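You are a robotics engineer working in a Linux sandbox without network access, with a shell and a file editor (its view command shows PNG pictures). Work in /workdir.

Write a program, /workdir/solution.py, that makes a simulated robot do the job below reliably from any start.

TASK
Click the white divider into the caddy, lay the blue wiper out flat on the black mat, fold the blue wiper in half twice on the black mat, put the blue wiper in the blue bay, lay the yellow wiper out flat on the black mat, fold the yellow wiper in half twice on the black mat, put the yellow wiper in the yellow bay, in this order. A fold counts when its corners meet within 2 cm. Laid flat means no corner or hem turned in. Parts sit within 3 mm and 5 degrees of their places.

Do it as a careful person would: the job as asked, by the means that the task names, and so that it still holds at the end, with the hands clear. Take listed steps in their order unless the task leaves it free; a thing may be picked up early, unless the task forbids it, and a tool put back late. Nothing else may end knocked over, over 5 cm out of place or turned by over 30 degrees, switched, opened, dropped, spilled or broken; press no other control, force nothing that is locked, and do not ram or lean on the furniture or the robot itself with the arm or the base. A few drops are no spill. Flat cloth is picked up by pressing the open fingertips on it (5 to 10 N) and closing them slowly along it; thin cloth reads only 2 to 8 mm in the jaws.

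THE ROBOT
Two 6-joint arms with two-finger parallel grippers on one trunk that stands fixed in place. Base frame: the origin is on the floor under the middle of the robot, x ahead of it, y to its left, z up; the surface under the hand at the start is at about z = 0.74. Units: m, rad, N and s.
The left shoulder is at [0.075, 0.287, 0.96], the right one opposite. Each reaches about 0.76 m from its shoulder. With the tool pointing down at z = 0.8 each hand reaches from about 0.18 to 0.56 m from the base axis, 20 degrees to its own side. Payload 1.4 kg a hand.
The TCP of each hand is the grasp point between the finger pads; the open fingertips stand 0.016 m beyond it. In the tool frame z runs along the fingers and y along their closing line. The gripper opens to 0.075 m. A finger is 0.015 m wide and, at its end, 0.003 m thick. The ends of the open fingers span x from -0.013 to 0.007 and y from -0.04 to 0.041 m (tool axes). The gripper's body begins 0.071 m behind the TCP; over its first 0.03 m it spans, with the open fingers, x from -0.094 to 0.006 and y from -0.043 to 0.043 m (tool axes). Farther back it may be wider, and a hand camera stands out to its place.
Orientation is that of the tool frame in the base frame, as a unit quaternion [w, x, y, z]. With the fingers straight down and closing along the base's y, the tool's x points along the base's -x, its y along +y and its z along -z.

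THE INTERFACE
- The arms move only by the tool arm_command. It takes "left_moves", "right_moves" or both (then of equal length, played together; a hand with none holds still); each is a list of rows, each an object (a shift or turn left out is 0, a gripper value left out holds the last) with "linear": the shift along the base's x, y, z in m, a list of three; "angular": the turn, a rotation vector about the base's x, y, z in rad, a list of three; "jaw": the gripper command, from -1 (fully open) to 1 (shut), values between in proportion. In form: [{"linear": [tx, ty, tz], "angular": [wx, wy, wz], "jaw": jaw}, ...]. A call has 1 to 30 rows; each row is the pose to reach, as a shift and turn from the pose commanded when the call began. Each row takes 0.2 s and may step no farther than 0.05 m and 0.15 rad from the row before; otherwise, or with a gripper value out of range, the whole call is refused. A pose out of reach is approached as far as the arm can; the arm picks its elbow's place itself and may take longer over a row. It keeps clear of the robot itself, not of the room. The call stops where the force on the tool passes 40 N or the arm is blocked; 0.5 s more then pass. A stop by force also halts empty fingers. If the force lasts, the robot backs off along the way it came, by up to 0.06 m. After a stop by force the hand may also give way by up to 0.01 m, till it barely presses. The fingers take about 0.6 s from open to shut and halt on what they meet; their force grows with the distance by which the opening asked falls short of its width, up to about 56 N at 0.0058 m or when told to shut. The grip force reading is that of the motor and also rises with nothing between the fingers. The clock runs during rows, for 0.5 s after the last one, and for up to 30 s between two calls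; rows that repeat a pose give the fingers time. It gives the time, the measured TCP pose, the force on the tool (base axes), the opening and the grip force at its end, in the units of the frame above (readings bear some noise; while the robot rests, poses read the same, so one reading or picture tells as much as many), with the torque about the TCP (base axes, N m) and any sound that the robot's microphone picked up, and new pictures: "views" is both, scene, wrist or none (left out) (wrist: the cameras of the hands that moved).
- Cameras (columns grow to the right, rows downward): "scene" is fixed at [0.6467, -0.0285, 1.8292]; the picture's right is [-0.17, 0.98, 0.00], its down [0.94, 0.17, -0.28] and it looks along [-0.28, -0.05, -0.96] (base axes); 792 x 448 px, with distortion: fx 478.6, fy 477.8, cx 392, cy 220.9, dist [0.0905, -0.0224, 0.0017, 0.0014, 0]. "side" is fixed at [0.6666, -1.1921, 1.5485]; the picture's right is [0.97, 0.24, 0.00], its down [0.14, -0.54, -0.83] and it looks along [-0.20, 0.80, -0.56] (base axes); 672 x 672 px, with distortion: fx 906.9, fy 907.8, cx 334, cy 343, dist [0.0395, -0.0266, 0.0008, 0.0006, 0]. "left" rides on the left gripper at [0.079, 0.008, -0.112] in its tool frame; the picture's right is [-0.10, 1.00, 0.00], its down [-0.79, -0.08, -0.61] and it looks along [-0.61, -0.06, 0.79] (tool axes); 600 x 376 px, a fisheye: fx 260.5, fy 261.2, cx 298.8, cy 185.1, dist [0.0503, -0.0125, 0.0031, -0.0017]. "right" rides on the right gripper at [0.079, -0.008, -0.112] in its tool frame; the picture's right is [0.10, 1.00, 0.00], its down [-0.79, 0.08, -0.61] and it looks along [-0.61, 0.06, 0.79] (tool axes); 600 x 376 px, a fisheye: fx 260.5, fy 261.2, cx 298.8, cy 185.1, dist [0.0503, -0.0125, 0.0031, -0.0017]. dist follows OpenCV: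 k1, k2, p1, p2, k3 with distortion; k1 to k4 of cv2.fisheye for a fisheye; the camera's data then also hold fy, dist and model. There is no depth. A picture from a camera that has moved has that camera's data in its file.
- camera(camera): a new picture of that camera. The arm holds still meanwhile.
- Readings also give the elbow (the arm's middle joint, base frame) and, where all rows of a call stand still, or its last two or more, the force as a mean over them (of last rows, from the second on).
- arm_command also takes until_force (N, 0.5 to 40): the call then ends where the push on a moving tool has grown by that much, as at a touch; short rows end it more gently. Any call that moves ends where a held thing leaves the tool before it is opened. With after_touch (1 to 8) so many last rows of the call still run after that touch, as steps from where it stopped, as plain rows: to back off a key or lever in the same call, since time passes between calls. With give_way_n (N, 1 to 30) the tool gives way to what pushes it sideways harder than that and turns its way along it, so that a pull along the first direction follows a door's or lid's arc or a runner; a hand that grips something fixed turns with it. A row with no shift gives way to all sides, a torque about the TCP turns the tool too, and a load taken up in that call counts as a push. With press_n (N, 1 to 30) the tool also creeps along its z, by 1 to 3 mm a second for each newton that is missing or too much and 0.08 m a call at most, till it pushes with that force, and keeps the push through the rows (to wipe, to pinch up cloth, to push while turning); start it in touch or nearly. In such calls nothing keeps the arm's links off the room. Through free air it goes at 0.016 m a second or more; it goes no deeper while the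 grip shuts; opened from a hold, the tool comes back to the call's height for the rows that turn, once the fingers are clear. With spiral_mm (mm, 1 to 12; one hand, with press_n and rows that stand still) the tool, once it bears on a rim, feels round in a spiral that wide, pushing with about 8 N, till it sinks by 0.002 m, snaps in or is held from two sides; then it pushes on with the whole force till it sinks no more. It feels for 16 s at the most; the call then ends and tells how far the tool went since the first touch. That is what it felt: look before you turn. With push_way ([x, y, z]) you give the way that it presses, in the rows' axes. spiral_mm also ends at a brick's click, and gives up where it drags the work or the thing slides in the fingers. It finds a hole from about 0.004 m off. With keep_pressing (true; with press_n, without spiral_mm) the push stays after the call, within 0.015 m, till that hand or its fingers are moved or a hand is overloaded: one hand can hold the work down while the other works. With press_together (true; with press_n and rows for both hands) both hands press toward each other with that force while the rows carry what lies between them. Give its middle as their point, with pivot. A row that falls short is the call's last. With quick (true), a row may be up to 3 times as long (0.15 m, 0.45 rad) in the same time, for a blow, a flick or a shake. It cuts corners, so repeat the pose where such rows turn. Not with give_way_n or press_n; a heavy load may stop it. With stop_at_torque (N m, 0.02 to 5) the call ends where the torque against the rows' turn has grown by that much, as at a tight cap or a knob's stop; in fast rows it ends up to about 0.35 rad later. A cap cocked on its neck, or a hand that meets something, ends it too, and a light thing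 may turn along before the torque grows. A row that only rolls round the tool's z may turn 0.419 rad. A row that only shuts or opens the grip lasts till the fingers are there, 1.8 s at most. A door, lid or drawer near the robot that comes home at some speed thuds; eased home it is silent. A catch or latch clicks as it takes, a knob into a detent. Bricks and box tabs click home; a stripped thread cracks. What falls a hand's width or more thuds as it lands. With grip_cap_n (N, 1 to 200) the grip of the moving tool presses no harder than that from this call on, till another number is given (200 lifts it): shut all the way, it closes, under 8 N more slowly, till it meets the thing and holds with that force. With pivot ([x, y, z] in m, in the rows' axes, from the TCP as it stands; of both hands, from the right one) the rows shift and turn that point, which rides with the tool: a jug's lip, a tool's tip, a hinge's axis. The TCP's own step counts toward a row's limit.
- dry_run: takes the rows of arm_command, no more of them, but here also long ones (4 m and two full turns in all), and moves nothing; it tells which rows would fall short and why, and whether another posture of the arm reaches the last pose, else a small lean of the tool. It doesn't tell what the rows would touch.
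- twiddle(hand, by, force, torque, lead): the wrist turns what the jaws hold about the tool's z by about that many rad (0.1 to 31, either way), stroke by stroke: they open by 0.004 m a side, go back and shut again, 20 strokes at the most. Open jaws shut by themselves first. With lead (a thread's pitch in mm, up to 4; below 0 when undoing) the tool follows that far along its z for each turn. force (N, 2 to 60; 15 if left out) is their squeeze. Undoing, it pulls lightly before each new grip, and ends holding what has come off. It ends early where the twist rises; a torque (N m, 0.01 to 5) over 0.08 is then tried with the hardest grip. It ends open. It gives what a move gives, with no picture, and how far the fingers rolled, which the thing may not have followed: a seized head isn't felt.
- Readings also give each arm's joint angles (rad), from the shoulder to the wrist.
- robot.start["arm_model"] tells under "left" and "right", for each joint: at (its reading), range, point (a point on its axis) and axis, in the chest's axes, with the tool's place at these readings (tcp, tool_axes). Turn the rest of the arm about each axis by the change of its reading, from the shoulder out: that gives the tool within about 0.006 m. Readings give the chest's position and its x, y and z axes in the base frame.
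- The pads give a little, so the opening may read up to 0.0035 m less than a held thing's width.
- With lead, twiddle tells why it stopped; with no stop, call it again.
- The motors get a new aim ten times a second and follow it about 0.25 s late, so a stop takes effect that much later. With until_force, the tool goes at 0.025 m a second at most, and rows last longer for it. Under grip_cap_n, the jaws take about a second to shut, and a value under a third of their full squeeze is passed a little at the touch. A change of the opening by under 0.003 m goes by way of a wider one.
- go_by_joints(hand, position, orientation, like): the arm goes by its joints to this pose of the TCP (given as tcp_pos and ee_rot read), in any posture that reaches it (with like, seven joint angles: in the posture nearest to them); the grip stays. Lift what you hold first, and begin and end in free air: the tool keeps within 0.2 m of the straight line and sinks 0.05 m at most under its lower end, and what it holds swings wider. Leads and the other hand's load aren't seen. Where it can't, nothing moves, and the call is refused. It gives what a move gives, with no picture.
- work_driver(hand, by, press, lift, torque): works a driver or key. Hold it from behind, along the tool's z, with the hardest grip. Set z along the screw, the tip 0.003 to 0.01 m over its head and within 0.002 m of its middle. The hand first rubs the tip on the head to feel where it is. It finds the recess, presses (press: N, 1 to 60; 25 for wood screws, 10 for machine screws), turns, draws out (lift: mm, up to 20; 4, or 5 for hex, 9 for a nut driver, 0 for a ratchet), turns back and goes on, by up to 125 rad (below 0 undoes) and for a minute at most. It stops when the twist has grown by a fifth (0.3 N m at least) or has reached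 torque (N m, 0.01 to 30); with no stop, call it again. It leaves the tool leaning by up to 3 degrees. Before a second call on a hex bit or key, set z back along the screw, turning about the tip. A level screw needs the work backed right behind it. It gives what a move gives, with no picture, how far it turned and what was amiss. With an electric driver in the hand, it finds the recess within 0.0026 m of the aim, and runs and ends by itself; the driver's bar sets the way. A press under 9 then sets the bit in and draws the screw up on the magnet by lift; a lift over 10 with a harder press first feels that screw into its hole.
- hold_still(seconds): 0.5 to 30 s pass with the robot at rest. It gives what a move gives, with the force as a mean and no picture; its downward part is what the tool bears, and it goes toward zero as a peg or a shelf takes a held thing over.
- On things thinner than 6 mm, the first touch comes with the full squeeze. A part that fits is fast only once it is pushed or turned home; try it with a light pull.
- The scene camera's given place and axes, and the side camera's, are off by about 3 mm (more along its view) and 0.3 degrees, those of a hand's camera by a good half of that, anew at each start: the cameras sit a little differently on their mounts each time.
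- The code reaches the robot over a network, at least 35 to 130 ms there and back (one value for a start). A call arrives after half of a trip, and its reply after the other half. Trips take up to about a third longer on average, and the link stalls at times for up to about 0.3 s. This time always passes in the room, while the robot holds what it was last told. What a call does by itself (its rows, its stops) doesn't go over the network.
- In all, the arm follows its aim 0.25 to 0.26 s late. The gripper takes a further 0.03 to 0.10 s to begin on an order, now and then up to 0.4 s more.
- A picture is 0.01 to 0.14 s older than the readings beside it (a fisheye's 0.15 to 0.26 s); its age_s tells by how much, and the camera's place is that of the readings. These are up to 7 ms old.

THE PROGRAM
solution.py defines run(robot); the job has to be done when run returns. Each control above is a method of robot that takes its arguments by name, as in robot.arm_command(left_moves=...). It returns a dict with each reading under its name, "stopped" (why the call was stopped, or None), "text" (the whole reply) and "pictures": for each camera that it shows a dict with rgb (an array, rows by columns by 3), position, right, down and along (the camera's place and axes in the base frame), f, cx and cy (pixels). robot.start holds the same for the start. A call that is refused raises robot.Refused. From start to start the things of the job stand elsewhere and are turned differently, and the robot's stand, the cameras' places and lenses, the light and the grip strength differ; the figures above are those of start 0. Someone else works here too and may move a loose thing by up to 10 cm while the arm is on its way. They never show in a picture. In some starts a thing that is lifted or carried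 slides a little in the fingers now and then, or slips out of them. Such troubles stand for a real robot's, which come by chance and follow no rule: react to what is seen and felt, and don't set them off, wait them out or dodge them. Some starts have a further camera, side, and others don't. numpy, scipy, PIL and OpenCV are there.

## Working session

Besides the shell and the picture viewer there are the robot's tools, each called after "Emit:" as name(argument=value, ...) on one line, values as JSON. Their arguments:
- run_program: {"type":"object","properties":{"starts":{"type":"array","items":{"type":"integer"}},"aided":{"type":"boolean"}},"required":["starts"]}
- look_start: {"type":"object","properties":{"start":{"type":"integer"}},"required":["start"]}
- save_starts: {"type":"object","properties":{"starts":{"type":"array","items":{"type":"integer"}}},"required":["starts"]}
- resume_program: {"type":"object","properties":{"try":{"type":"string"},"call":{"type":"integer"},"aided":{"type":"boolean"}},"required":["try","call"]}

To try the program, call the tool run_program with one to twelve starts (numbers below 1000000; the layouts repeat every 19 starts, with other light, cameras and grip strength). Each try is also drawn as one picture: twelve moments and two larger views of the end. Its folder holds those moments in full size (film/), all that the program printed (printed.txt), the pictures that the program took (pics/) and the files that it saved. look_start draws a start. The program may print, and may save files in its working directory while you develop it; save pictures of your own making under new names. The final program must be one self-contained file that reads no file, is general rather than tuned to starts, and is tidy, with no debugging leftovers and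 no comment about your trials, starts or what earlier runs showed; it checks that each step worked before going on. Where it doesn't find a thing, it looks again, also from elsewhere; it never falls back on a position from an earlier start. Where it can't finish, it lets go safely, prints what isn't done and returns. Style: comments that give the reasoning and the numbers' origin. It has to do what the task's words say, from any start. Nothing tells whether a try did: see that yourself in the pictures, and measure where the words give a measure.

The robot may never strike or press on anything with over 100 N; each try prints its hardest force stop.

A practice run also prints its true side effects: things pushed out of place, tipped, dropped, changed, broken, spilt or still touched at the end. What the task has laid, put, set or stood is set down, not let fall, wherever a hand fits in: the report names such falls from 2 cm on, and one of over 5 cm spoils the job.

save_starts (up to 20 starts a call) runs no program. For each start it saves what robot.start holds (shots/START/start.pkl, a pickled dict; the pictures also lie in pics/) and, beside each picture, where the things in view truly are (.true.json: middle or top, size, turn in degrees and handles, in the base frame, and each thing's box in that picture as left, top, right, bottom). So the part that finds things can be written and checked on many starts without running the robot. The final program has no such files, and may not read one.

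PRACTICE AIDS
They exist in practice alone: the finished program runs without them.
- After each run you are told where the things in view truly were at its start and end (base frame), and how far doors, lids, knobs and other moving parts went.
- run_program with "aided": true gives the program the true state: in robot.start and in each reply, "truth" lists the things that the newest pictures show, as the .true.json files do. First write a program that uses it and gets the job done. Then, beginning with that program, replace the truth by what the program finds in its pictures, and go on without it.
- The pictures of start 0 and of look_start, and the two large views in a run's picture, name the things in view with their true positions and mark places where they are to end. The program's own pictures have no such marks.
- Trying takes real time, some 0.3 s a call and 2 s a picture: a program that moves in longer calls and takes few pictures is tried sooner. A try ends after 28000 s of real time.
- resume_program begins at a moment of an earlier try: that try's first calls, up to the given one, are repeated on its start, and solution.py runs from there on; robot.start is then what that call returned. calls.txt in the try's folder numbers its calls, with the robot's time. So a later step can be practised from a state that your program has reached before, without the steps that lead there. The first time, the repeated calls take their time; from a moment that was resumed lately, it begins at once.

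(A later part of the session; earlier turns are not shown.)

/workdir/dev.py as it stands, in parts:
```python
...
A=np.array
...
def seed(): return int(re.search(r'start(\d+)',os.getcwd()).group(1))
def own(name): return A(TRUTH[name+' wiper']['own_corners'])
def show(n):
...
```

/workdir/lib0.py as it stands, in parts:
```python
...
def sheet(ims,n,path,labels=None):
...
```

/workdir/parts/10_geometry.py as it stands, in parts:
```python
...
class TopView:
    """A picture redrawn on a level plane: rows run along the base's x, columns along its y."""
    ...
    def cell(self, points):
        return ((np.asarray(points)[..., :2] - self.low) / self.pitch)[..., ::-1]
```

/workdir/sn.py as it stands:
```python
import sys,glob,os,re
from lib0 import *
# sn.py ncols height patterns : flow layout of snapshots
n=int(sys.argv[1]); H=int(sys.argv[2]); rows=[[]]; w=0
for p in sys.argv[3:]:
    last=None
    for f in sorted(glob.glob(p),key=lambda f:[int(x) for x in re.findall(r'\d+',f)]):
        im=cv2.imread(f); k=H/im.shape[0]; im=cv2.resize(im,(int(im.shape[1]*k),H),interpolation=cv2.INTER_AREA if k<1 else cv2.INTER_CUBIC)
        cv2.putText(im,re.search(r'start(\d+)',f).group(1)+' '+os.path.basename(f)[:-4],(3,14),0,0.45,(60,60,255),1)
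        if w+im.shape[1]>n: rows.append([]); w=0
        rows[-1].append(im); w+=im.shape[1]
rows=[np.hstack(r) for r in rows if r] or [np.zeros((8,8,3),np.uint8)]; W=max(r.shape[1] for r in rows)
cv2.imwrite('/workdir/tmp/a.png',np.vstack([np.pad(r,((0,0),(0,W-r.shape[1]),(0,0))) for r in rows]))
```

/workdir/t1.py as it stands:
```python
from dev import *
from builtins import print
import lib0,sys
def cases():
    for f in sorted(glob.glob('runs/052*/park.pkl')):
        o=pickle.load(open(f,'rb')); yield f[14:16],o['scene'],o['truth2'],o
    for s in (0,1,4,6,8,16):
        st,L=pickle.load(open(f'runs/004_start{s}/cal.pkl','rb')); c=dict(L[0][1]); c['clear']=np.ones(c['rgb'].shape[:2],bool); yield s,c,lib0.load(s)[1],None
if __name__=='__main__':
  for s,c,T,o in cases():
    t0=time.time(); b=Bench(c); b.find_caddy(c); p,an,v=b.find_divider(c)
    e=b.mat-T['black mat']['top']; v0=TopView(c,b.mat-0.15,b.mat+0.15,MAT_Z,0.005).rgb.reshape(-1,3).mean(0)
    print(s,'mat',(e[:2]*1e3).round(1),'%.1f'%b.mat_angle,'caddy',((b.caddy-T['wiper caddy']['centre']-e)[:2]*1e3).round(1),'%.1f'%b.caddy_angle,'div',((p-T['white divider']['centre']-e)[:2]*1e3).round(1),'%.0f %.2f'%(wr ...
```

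Emit:
resume_program(try="056_start2", call=110, aided=true)

```text
start 2: the program ran to its end; ended at 340 s after 19 calls; force stops 0; side effects: none; picture: runs/057_start2/film.png
truly, at the start (base frame, m): white divider middle [0.424, -0.333, 0.771], turned 2.0 degrees; blue wiper middle [0.321, 0.248, 0.762], its own corners [[0.276, 0.338, 0.741], [0.282, 0.236, 0.741], [0.331, 0.142, 0.741], [0.39, 0.315, 0.743]], 30% lying open; black mat top [0.47, -0.09, 0.743], turned -90.0 degrees; blue bay top [0.356, -0.46, 0.744], turned -90.0 degrees; yellow wiper middle [0.576, 0.195, 0.758], its own corners [[0.566, 0.26, 0.741], [0.625, 0.181, 0.741], [0.621, 0.081, 0.744], [0.458, 0.233, 0.741]], 33% lying open; yellow bay top [0.544, -0.46, 0.744], turned -90.0 degrees; wiper caddy middle [0.45, -0.46, 0.758], turned -90.0 degrees
truly, at the end (base frame, m): white divider middle [0.45, -0.46, 0.775], turned -90.0 degrees; blue wiper middle [0.347, -0.448, 0.749], its own corners [[0.421, -0.393, 0.745], [0.429, -0.401, 0.75], [0.425, -0.385, 0.752], [0.422, -0.395, 0.746]], 26% lying open; black mat top [0.47, -0.09, 0.743], turned -90.0 degrees; blue bay top [0.356, -0.46, 0.744], turned -90.0 degrees; yellow wiper middle [0.576, 0.195, 0.758], its own corners [[0.566, 0.26, 0.741], [0.625, 0.181, 0.741], [0.621, 0.081, 0.744], [0.458, 0.233, 0.741]], 33% lying open; yellow bay top [0.544, -0.46, 0.744], turned -90.0 degrees; wiper caddy middle [0.45, -0.46, 0.758], turned -90.0 degrees; folded blue t-shirt middle [0.452, 0.801, 0.769], turned -89.0 degrees; folded blue t-shirt middle [0.46, 0.792, 0.749], turned -91.0 degrees
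```

Emit:
resume_program(try="056_start2", call=110, aided=true)

```text
start 2: the program ran to its end; ended at 306 s after 1 calls; force stops 0; side effects: none; picture: runs/058_start2/film.png
truly, at the start (base frame, m): white divider middle [0.424, -0.333, 0.771], turned 2.0 degrees; blue wiper middle [0.321, 0.248, 0.762], its own corners [[0.276, 0.338, 0.741], [0.282, 0.236, 0.741], [0.331, 0.142, 0.741], [0.39, 0.315, 0.743]], 30% lying open; black mat top [0.47, -0.09, 0.743], turned -90.0 degrees; blue bay top [0.356, -0.46, 0.744], turned -90.0 degrees; yellow wiper middle [0.576, 0.195, 0.758], its own corners [[0.566, 0.26, 0.741], [0.625, 0.181, 0.741], [0.621, 0.081, 0.744], [0.458, 0.233, 0.741]], 33% lying open; yellow bay top [0.544, -0.46, 0.744], turned -90.0 degrees; wiper caddy middle [0.45, -0.46, 0.758], turned -90.0 degrees
truly, at the end (base frame, m): white divider middle [0.45, -0.46, 0.775], turned -90.0 degrees; blue wiper middle [0.446, -0.061, 0.748], its own corners [[0.507, -0.127, 0.744], [0.502, -0.137, 0.749], [0.517, -0.132, 0.75], [0.503, -0.129, 0.746]], 27% lying open; black mat top [0.47, -0.09, 0.743], turned -90.0 degrees; blue bay top [0.356, -0.46, 0.744], turned -90.0 degrees; yellow wiper middle [0.576, 0.195, 0.758], its own corners [[0.566, 0.26, 0.741], [0.625, 0.181, 0.741], [0.621, 0.081, 0.744], [0.458, 0.233, 0.741]], 33% lying open; yellow bay top [0.544, -0.46, 0.744], turned -90.0 degrees; wiper caddy middle [0.45, -0.46, 0.758], turned -90.0 degrees; folded blue t-shirt middle [0.452, 0.801, 0.769], turned -89.0 degrees; folded blue t-shirt middle [0.46, 0.792, 0.749], turned -91.0 degrees
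EXC
```

```bash
/workdir/lg '05[78]' 210 'TEST|>>|Err|line|TRUTH'
```

```text
15:18:19
TEST turned spread 16 [[0, 0, 0], [4, -2, 6], [6, 11, 5], [0, -4, 2]] top 0.762
   TRUTH blue [[0.507, -0.071, 0.744], [0.511, -0.073, 0.75], [0.513, -0.06, 0.749], [0.507, -0.075, 0.746]] 0.27 0.762
TEST gripped spread 16 [[0, 0, 0], [3, -1, 5], [5, 11, 6], [0, -4, 1]] top 0.768
TEST at wall spread 16 [[0, 0, 0], [4, 2, 5], [4, 15, 6], [0, -1, 2]] top 0.827
TEST over spread 15 [[0, 0, 0], [5, 3, 13], [2, 15, 0], [0, 1, 4]] top 0.827
TEST down spread 17 [[0, 0, 0], [7, -10, 5], [4, 7, 7], [1, -3, 1]] top 0.776
TEST open spread 16 [[0, 0, 0], [8, -8, 5], [4, 8, 7], [1, -2, 1]] top 0.772
TEST free spread 16 [[0, 0, 0], [8, -8, 5], [4, 8, 7], [1, -2, 1]] top 0.772
   TRUTH blue [[0.421, -0.393, 0.745], [0.429, -0.401, 0.75], [0.425, -0.385, 0.752], [0.422, -0.395, 0.746]] 0.26 0.772
      >> right hand out of reach, approached as far as the arm can: row 20 (row 20: joint 6 at its end (1 is at the shoulder); short by 0.029 m and 0.017 rad)
  File "/workdir/dev.py", line 36, in g
  File "solution.py", line 11, in run
  File "/workdir/dev.py", line 205, in d_plough
  File "/workdir/dev.py", line 88, in must
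129 340.1 s camera
111 305.5 s arm_command
```

View /workdir/tmp/a.png

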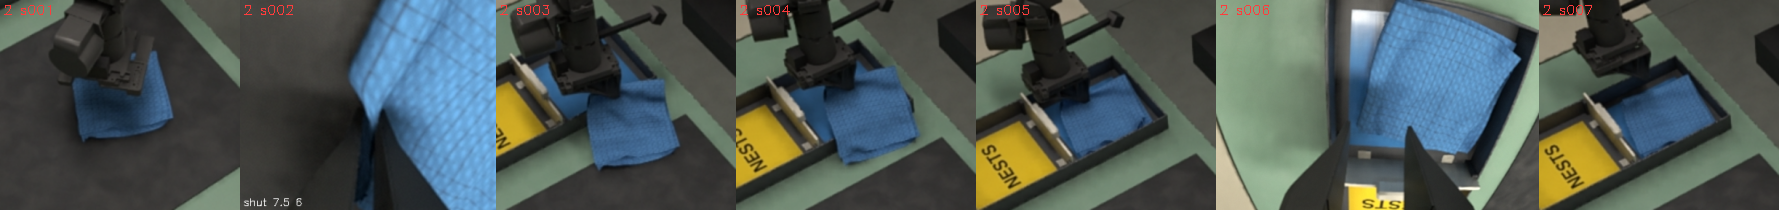

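```bash
cd /workdir; for d in runs/04[0-9]* runs/05[01]*; do if grep -q "free spread" $d/log.txt; then echo $d; grep -E "TEST( free| down|  right)" $d/log.txt | cut -c1-170; fi; done; python3 sn.py 1950 240 "runs/049*/s*.png" "runs/050*/s*.png"
```

```text
runs/040_start2
TEST down 0.0021 0.0035 22.1 8.9 [[0.376, -0.08, 0.746], [0.403, -0.082, 0.762], [0.404, -0.083, 0.763], [0.395, -0.094, 0.744]]
TEST free spread 34 [[0, 0, 0], [-11, -3, -1], [-10, 1, 6], [20, -14, 1]] top 0.763
runs/041_start2
TEST down 0.0026 0.0035 16.8 10.2 [[0.423, -0.122, 0.746], [0.448, -0.118, 0.759], [0.441, -0.128, 0.764], [0.465, -0.159, 0.747]]
TEST free spread 59 [[0, 0, 0], [18, -15, -1], [13, -25, 18], [43, -40, 2]] top 0.769
runs/046_start2
TEST down 0.0019 0.0031 54.4 8.2 [[0.576, -0.128, 0.744], [0.523, -0.141, 0.756], [0.523, -0.127, 0.762], [0.558, -0.139, 0.746]]
TEST free spread 40 [[0, 0, 0], [-29, -19, 14], [7, -2, 8], [-19, -11, 1]] top 0.787
runs/048_start2
TEST  right gap 3.4 f 12 [1 2] [[-3.0, -15.0, 3.0], [-2.0, -4.0, 12.0]]
TEST down 0.0016 0.0033 13.7 11.5 [[0.531, -0.144, 0.744], [0.49, -0.15, 0.758], [0.49, -0.139, 0.769], [0.526, -0.146, 0.746]]
TEST free spread 26 [[0, 0, 0], [-26, -3, 9], [-11, 0, 19], [-5, -2, 3]] top 0.769
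runs/049_start2
TEST  right gap 4.6 f 0 [1 2] [[-2.0, -13.0, 3.0], [-3.0, -4.0, 11.0]]
TEST down 0.003 0.0047 18.8 1.3 [[0.507, -0.124, 0.744], [0.48, -0.132, 0.76], [0.478, -0.122, 0.768], [0.502, -0.126, 0.747]]
TEST free spread 16 [[0, 0, 0], [-5, -10, 5], [10, -5, 6], [-4, -2, 2]] top 0.767
runs/050_start2
TEST  right gap 4.0 f 3 [1 2] [[-3.0, -12.0, 2.0], [-2.0, -14.0, 14.0]]
TEST down 0.0016 0.0046 34.5 4.6 [[0.505, -0.151, 0.744], [0.481, -0.152, 0.759], [0.481, -0.154, 0.771], [0.5, -0.153, 0.746]]
TEST free spread 23 [[0, 0, 0], [-15, -3, 8], [8, -6, 11], [-4, -2, 2]] top 0.775
```

View /workdir/tmp/a.png

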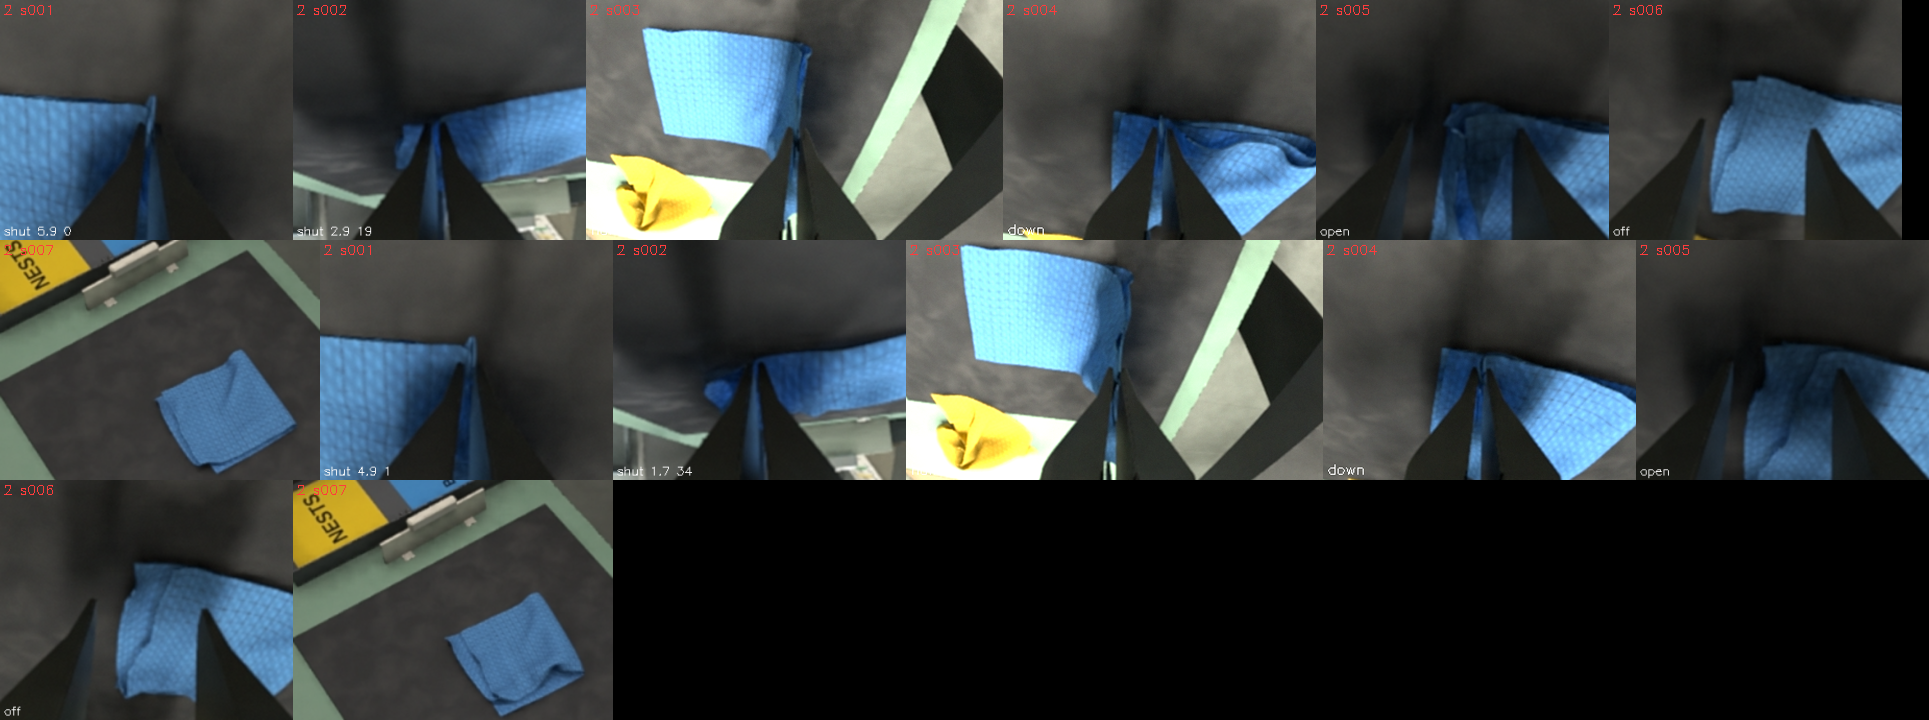

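```bash
cd /workdir; for n in 042 043 044 045 047 051; do echo $n; grep -hE "TEST" runs/$n*/log.txt | cut -c1-150 | head -14; done; python3 sn.py 1950 200 "runs/040*/s*.png"
```

```text
042
TEST moved [-0.0095  0.029   0.    ]
043
TEST moved [-0.0045  0.001   0.    ]
TEST half 0.0026 0.0022 11.0 2.0 [[0.565, -0.116, 0.744], [0.3, -0.07, 0.744], [0.381, -0.139, 0.839], [0.558, -0.121, 0.745]]
TEST xe 0.537826008403544 0.01823949475199223
044
TEST {'roll': 6} right gap 2.2 f 0 [1 2] [[-19.0, -19.0, -19.0], [-2.0, -14.0, 7.0]]
TEST     pairs [ 5.  3. -2.] [ 6. -2. -8.] top 0.757
TEST {'roll': 6, 'more': 8} right gap 2.1 f 3 [1 2] [[-13.0, -18.0, -7.0], [-4.0, -15.0, 9.0]]
TEST     pairs [ 8.  5. -1.] [ 6. -2. -6.] top 0.756
TEST {'roll': 10} right gap 2.3 f 4 [1 2] [[-12.0, -16.0, -26.0], [-2.0, -15.0, -3.0]]
TEST     pairs [ 8.  5. -1.] [ 9. -1. -2.] top 0.756
TEST {'roll': 6, 'F': 14} right gap 2.1 f 2 [1 2] [[-17.0, -20.0, -19.0], [-3.0, -16.0, -2.0]]
TEST     pairs [ 8.  6. -1.] [-3. -1. -1.] top 0.758
TEST {'roll': 3, 'F': 14} right gap 2.5 f 55 [1 2] [[-3.0, -15.0, 5.0], [-2.0, -17.0, 10.0]]
TEST     pairs [ 8.  6. -1.] [ 8. -5. -6.] top 0.758
TEST {'roll': 6} right gap 2.2 f 2 [1 2] [[-15.0, -15.0, -25.0], [-2.0, -15.0, 9.0]]
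TEST     pairs [10.  8.  0.] [  8.  -4. -11.] top 0.763
TEST {'roll': 6, 'more': 8} right gap 2.3 f 2 [1 2] [[-18.0, -17.0, -22.0], [-2.0, -14.0, 9.0]]
TEST     pairs [13. 12.  0.] [  9.  -5. -11.] top 0.764
045
TEST {'roll': 1, 'F': 14} right gap 2.3 f 1 [1 2] [[-22.0, -16.0, -21.0], [-2.0, -15.0, 7.0]]
TEST {'roll': -1, 'F': 14} right gap 2.2 f 4 [1 2] [[-16.0, -17.0, -13.0], [-1.0, -16.0, 7.0]]
TEST {'roll': 3, 'F': 20} right gap 2.0 f 4 [1 2] [[-22.0, -14.0, -7.0], [-3.0, -17.0, 15.0]]
TEST {'roll': 1, 'F': 20} right gap 2.6 f 24 [1 2] [[-3.0, -12.0, 9.0], [-3.0, -15.0, 10.0]]
TEST {'roll': 1, 'F': 14, 'bite': 0.034} right gap 3.1 f 8 [1 2] [[-3.0, -6.0, 14.0], [-2.0, -8.0, 19.0]]
TEST {'roll': 3, 'F': 14, 'bite': 0.034} right gap 6.9 f 36 [1 2] [[-3.0, -9.0, 7.0], [-4.0, -12.0, 18.0]]
TEST {'roll': -1, 'F': 20, 'bite': 0.034} right gap 3.4 f 11 [1 2] [[-4.0, -17.0, 1.0], [-3.0, -16.0, -1.0]]
TEST {'roll': 1, 'F': 14} right gap 3.7 f 9 [1 2] [[-3.0, -16.0, 9.0], [-2.0, -19.0, -1.0]]
TEST {'roll': -1, 'F': 14} right gap 3.1 f 23 [1 2] [[-2.0, -17.0, 8.0], [-1.0, -18.0, -2.0]]
TEST {'roll': 3, 'F': 20} right gap 3.8 f 11 [1 2] [[-3.0, -15.0, 9.0], [-2.0, -17.0, -3.0]]
TEST {'roll': 1, 'F': 20} right gap 3.4 f 12 [1 2] [[-3.0, -18.0, 1.0], [-2.0, -13.0, -3.0]]
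TEST {'roll': 1, 'F': 14, 'bite': 0.034} right gap 3.0 f 19 [1 2] [[-3.0, -6.0, 16.0], [-1.0, -15.0, 11.0]]
TEST {'roll': 3, 'F': 14, 'bite': 0.034} right gap 3.0 f 18 [1 2] [[-4.0, -9.0, 14.0], [-2.0, -16.0, 11.0]]
TEST {'roll': -1, 'F': 20, 'bite': 0.034} right gap 3.3 f 9 [1 2] [[-4.0, -11.0, -5.0], [-3.0, -17.0, 9.0]]
047
TEST left pairs [ 5.  2. -2.] [ 1. -1. -4.] top 0.766
TEST moved [-0.0035  0.      0.    ]
051
TEST right pairs [ 5.  3. -2.] [ -2.   1. -18.] top 0.767
TEST  right gap 6.8 f 15 [1 2] [[-4.0, -14.0, 1.0], [-2.0, -15.0, 19.0]]
TEST left pairs [ 5.  3. -2.] [ -2.   1. -18.] top 0.767
```

View /workdir/tmp/a.png

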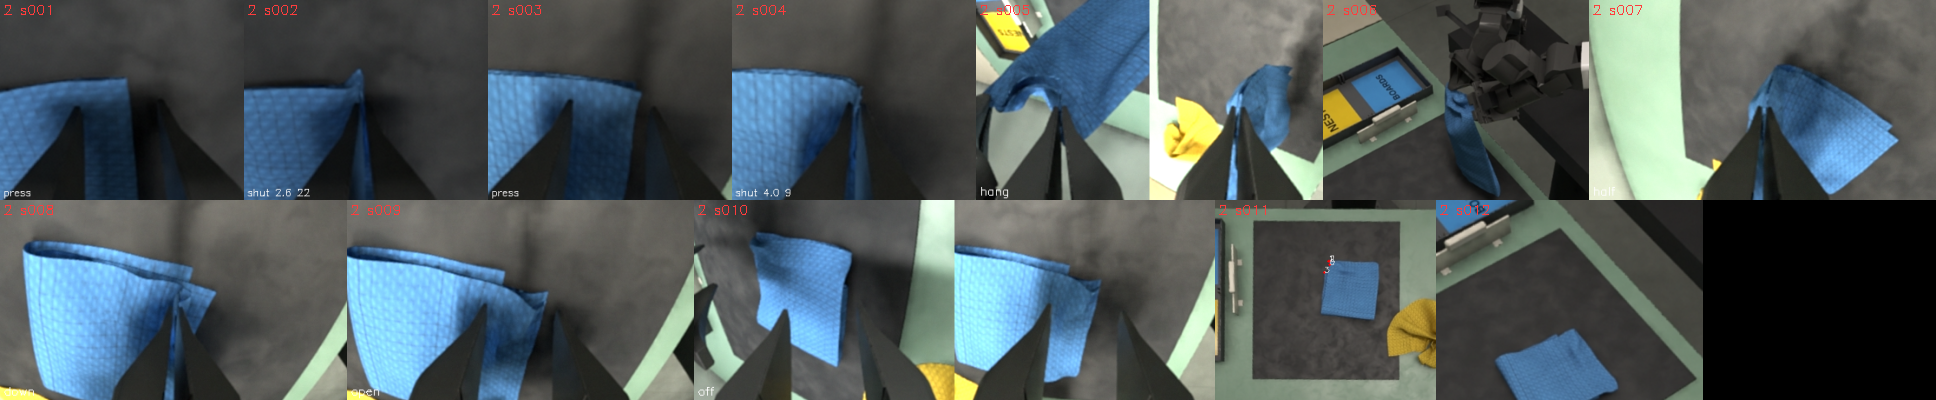

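```bash
cd /workdir; cat > t2.py <<'E'
from t1 import *
ims=[]
for s,c,T,o in cases():
    if not o: continue
    m=A(T['black mat']['top']); v=TopView(c,m[:2]+[-0.26,0.12],m[:2]+[0.28,0.5],0.745,0.0017); im=v.rgb.astype(np.uint8)
    for n in('blue','yellow'):
        for i,p in enumerate(T[n+' wiper']['own_corners']):
            q=tuple(np.round(v.cell(p)).astype(int)); cv2.circle(im,q,2,(255,0,0),-1); cv2.putText(im,str(i),q,0,0.4,(255,255,255),1)
    ims.append(im)
lib0.sheet(ims[:8],8,'tmp/b.png')
E
python3 t2.py; python3 sn.py 1800 250 "runs/009_start2/s*.png"; python3 -c "
import cv2,numpy as np
a,b=cv2.imread('tmp/a.png'),cv2.imread('tmp/b.png'); w=max(a.shape[1],b.shape[1]); cv2.imwrite('tmp/a.png',np.vstack([np.pad(x,((0,0),(0,w-x.shape[1]),(0,0))) for x in(b,a)]))"; ls runs | head -30 | tr '\n' ' '
```

```text
002_start0 003_start0 003_start2 004_start0 004_start1 004_start16 004_start4 004_start6 004_start8 005_start0 005_start2 006_start0 006_start11 006_start17 006_start2 006_start5 006_start9 007_start2 007_start5 007_start8 008_start2 008_start5 008_start8 009_start2 009_start5 009_start8 010_start2 011_start2 012_start2 013_start2 
```

View /workdir/tmp/a.png

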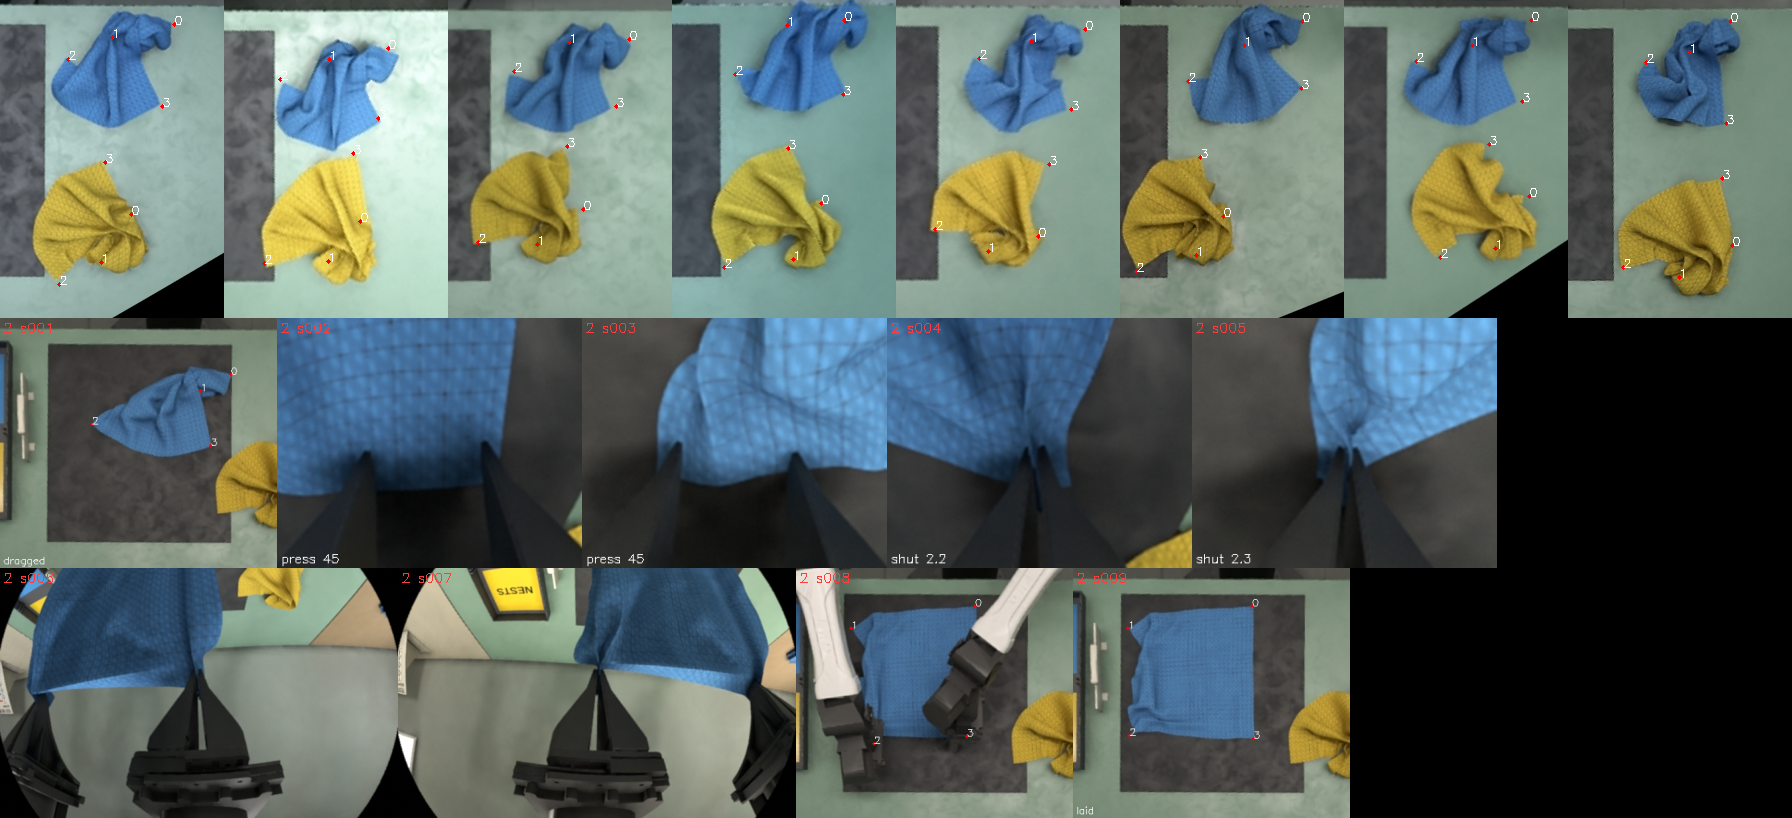

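```bash
cd /workdir && ls && wc -l parts/* dev.py && cat parts/10_geometry.py parts/20_landmarks.py
```

```text
__pycache__
dev.py
ex.py
lg
lib0.py
parts
pics
runs
shots
show.py
sn.py
solution.py
start0
t1.py
t2.py
t3.py
t4.py
t_col.py
t_err.py
t_loc.py
tmp
vis.py
  126 parts/10_geometry.py
   98 parts/20_landmarks.py
  281 parts/30_arms.py
  186 parts/40_bench.py
  202 parts/50_divider.py
  248 dev.py
 1141 total
import itertools

import cv2
import numpy as np
from scipy.spatial.transform import Rotation

# ----------------------------------------------------------------------------------------------
# Geometry and cameras. Lengths are in m; headings and tilts are in degrees.
# ----------------------------------------------------------------------------------------------

TABLE_Z = 0.74  # from the robot's description
UP = np.array([0.0, 0.0, 1.0])
norm = np.linalg.norm


class Trouble(Exception):
    """A step could not be done."""


def need(result, otherwise):
    """Pass a result on, or end the step where there is none."""
    if result is None or result is False or result is np.False_:
        raise Trouble(otherwise)
    return result


def listed(item):
    return item if isinstance(item, list) else [item]


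def wrap(angle, period=360):
    return (angle + period / 2) % period - period / 2


def heading(v):
    return np.degrees(np.arctan2(v[1], v[0]))


def toward(angle):
    return np.array([np.cos(np.radians(angle)), np.sin(np.radians(angle)), 0.0])


def unit(v):
    return np.asarray(v, float) / (norm(v) + 1e-12)


def at(point, z):
    return np.array([point[0], point[1], z])


def mix(a, b, share):
    return a + (b - a) * share


def rectangle(middle, length, width, angle):
    """Corners, anticlockwise, of a level rectangle whose length lies along the heading."""
    u, v = toward(angle) * length / 2, toward(angle + 90) * width / 2
    return middle + np.array([-u - v, u - v, u + v, v - u])


def depth_inside(polygon, points):
    """How far each point lies inside a convex anticlockwise polygon (below 0: outside)."""
    a = np.asarray(polygon)[:, :2]
    along = np.roll(a, -1, axis=0) - a
    inward = np.column_stack([-along[:, 1], along[:, 0]]) / norm(along, axis=1)[:, None]
    return (np.asarray(points)[..., :2] @ inward.T - (a * inward).sum(1)).min(-1)


def project(cam, points):
    """Pixels of points in the base frame, by OpenCV's two lens models."""
    d = np.asarray(points, float) - cam["position"]
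    x, y, z = d @ cam["right"], d @ cam["down"], d @ cam["along"]
    k = cam.get("dist", np.zeros(5))
    if cam.get("model") == "fisheye":
        r = np.hypot(x, y) + 1e-12
        t = np.arctan2(r, z)
        t2 = t * t
        s = t * (1 + t2 * (k[0] + t2 * (k[1] + t2 * (k[2] + t2 * k[3])))) / r
        u, v = x * s, y * s
    else:
        a, b = x / z, y / z
        r2 = a * a + b * b
        s = 1 + r2 * (k[0] + r2 * (k[1] + r2 * k[4]))
        u = a * s + 2 * k[2] * a * b + k[3] * (r2 + 2 * a * a)
        v = b * s + k[2] * (r2 + 2 * b * b) + 2 * k[3] * a * b
    return np.stack([cam["f"] * u + cam["cx"], cam.get("fy", cam["f"]) * v + cam["cy"]], -1)


def sample(image, pixels):
    pixels = pixels.astype(np.float32)
    return cv2.remap(image, pixels[..., 0], pixels[..., 1], cv2.INTER_LINEAR)


def displaced(cam, error, pivot):
    """The camera turned by the rotation vector error[:3] about pivot and shifted by error[3:]."""
    turn = Rotation.from_rotvec(error[:3]).as_matrix()
    axes = {name: turn @ cam[name] for name in ("right", "down", "along")}
    return dict(cam, position=pivot + turn @ (cam["position"] - pivot) + error[3:], **axes)


class TopView:
    """A picture redrawn on a level plane: rows run along the base's x, columns along its y."""

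    def __init__(self, cam, low, high, z, pitch):
        self.low, self.z, self.pitch = np.asarray(low[:2], float), z, pitch
        self.points = self.grid(low, high, z, pitch)
        pixels = project(cam, self.points)
        self.rgb = sample(cam["rgb"].astype(np.float32), pixels)
        self.seen = sample(cam["clear"].astype(np.float32), pixels) > 0.99
        self.seen &= (self.points - cam["position"]) @ cam["along"] > 0

    @staticmethod
    def grid(low, high, z, pitch):
        x, y = np.meshgrid(np.arange(low[0], high[0], pitch), np.arange(low[1], high[1], pitch),
                           indexing="ij")
        return np.stack([x, y, np.full_like(x, z)], -1)

    def place(self, cells):
        """Base-frame points of OpenCV (column, row) cells."""
        xy = self.low + np.reshape(cells, (-1, 2))[:, ::-1] * self.pitch
        return np.column_stack([xy, np.full(len(xy), self.z)])

    def cell(self, points):
        return ((np.asarray(points)[..., :2] - self.low) / self.pitch)[..., ::-1]


# ----------------------------------------------------------------------------------------------
# Straight edges as landmarks. The hand is truly some degrees and millimetres from where it is
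# read, so its camera is located by the borders of the mat, the table top and the bay labels.
# ----------------------------------------------------------------------------------------------

GREEN_EDGE, LABEL_EDGE = 0, 1  # what lies on an edge's bright side


def greenish(rgb, in_glare=0.02):
    """Where the table top shows. Ratios of channels stay the same in shade, but pale in glare."""
    log = np.log(rgb + 6)
    green = log[..., 1] - (log[..., 0] + log[..., 2]) / 2  # table about 0.2, grey things 0
    least = np.interp(rgb[..., 1], [130, 200], [0.08, in_glare])
    return (green > least) & (np.abs(log[..., 0] - log[..., 2] + 0.08) < 0.42)


def coloured(rgb):
    """Where something is strongly blue or yellow."""
    return np.abs(np.log((rgb[..., 0] + 6) / (rgb[..., 2] + 6))) > 0.55


def edge_points(polygon, bright_inside, kind, step):
    """Rows of (point, direction to the bright side, kind) round an anticlockwise polygon."""
    rows = []
    for a, b in zip(polygon, np.roll(polygon, -1, axis=0)):
        along = unit(b - a)
        bright = np.cross(UP, along) * (1 if bright_inside else -1)
        rows += [[*(a + along * s), *bright, kind]
                 for s in np.arange(step, norm(b - a) - step / 2, step)]
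    return np.array(rows)


def edge_layers(cam):
    """Brightness, is table green, is strongly coloured, is not hidden."""
    rgb = cv2.GaussianBlur(cam["rgb"].astype(np.float32), (0, 0), 0.7)
    soft = cv2.GaussianBlur(rgb, (0, 0), 1.0)
    return np.dstack([rgb.max(-1), greenish(soft), coloured(soft), cam["clear"]])


def match_edges(cam, layers, edges, reach):
    """Seek each edge point up to reach pixels across its edge: indices, pixels, normals."""
    points, bright = edges[:, :3], edges[:, 3:6]
    pixel = project(cam, points)
    along = project(cam, points + 0.001 * np.cross(bright, UP)) - pixel
    normal = along[:, ::-1] * [-1, 1] / (norm(along, axis=1)[:, None] + 1e-12)
    per_mm = ((project(cam, points + 0.001 * bright) - pixel) * normal).sum(1)
    normal *= np.sign(per_mm)[:, None]
    shown = ((pixel > 3) & (pixel < np.array(layers.shape[1::-1]) - 4)).all(1)
    ahead = (points - cam["position"]) @ cam["along"] > 0.02
    index = np.flatnonzero(shown & ahead & (np.abs(per_mm) > 0.1))
    if not len(index):
        return index, pixel[index], normal[index]
    steps = np.arange(-reach - 4, reach + 4.01, 0.5)
    line = sample(layers, pixel[index, None] + steps[:, None] * normal[index, None])
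    k = 7  # the two sides are read 3.5 pixels from the edge, outside the lens's blur
    steps, here, light, dark = steps[k:-k], line[:, k:-k], line[:, 2 * k:], line[:, :-2 * k]
    slope = line[:, k + 1:1 - k, 0] - line[:, k - 1:-1 - k, 0]
    good = (light[..., 3] > 0.99) & (dark[..., 3] > 0.99) & (dark[..., 1:3] < 0.5).all(-1)
    good &= light[..., 0] + 4 > 1.2 * (dark[..., 0] + 4)
    label = (light[..., 2] > 0.5) | (light[..., 0] > 200)  # coloured, or bleached by glare
    good &= np.where(edges[index, 6, None] == GREEN_EDGE, light[..., 1] > 0.5, label)
    good[:, 1:-1] &= (slope[:, 1:-1] >= slope[:, :-2]) & (slope[:, 1:-1] > slope[:, 2:])
    good[:, [0, -1]] = False
    score = good * slope / (here[..., 0] + 10) * np.exp(-0.5 * (steps / reach) ** 2)
    row = np.flatnonzero(score.max(1) > 0.03)
    peak, index = score.argmax(1)[row], index[row]
    a, b, c = (slope[row, peak + i] for i in (-1, 0, 1))
    offset = steps[peak] + 0.25 * (a - c) / (a - 2 * b + c - 1e-9)
    return index, pixel[index] + offset[:, None] * normal[index], normal[index]


def fit_edges(cam_of, layers, edges, guess, spread, reaches):
    """Robustly fit the parameters x of cam_of(x), narrowing the search from round to round.

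    spread is the covariance of the guess. Gives x, the information that the picture alone
    holds about x, and the indices of the edge points that fit within a pixel.
    """
    x, prior = guess.copy(), np.linalg.inv(spread)
    for reach in reaches:
        index, pixel, normal = match_edges(cam_of(x), layers, edges, reach)
        if len(index) < 6:
            return guess, np.zeros_like(prior), index[:0]

        def miss(v):
            return ((project(cam_of(v), edges[index, :3]) - pixel) * normal).sum(1)

        now, step = miss(x), np.zeros(len(x))
        slope = np.column_stack([(miss(x + 1e-4 * e) - now) / 1e-4 for e in np.eye(len(x))])
        for scale in reach / np.array([2, 3, 5, 7, 7]):
            left = now + slope @ step
            weight = 1 / (1 + (left / scale) ** 2) / (2 * scale) ** 2
            information = slope.T @ (slope * weight[:, None])
            step -= np.linalg.solve(information + prior,
                                    slope.T @ (weight * left) + prior @ (x + step - guess))
        x = x + step
    return x, information, index[np.abs(miss(x)) < 1]
```

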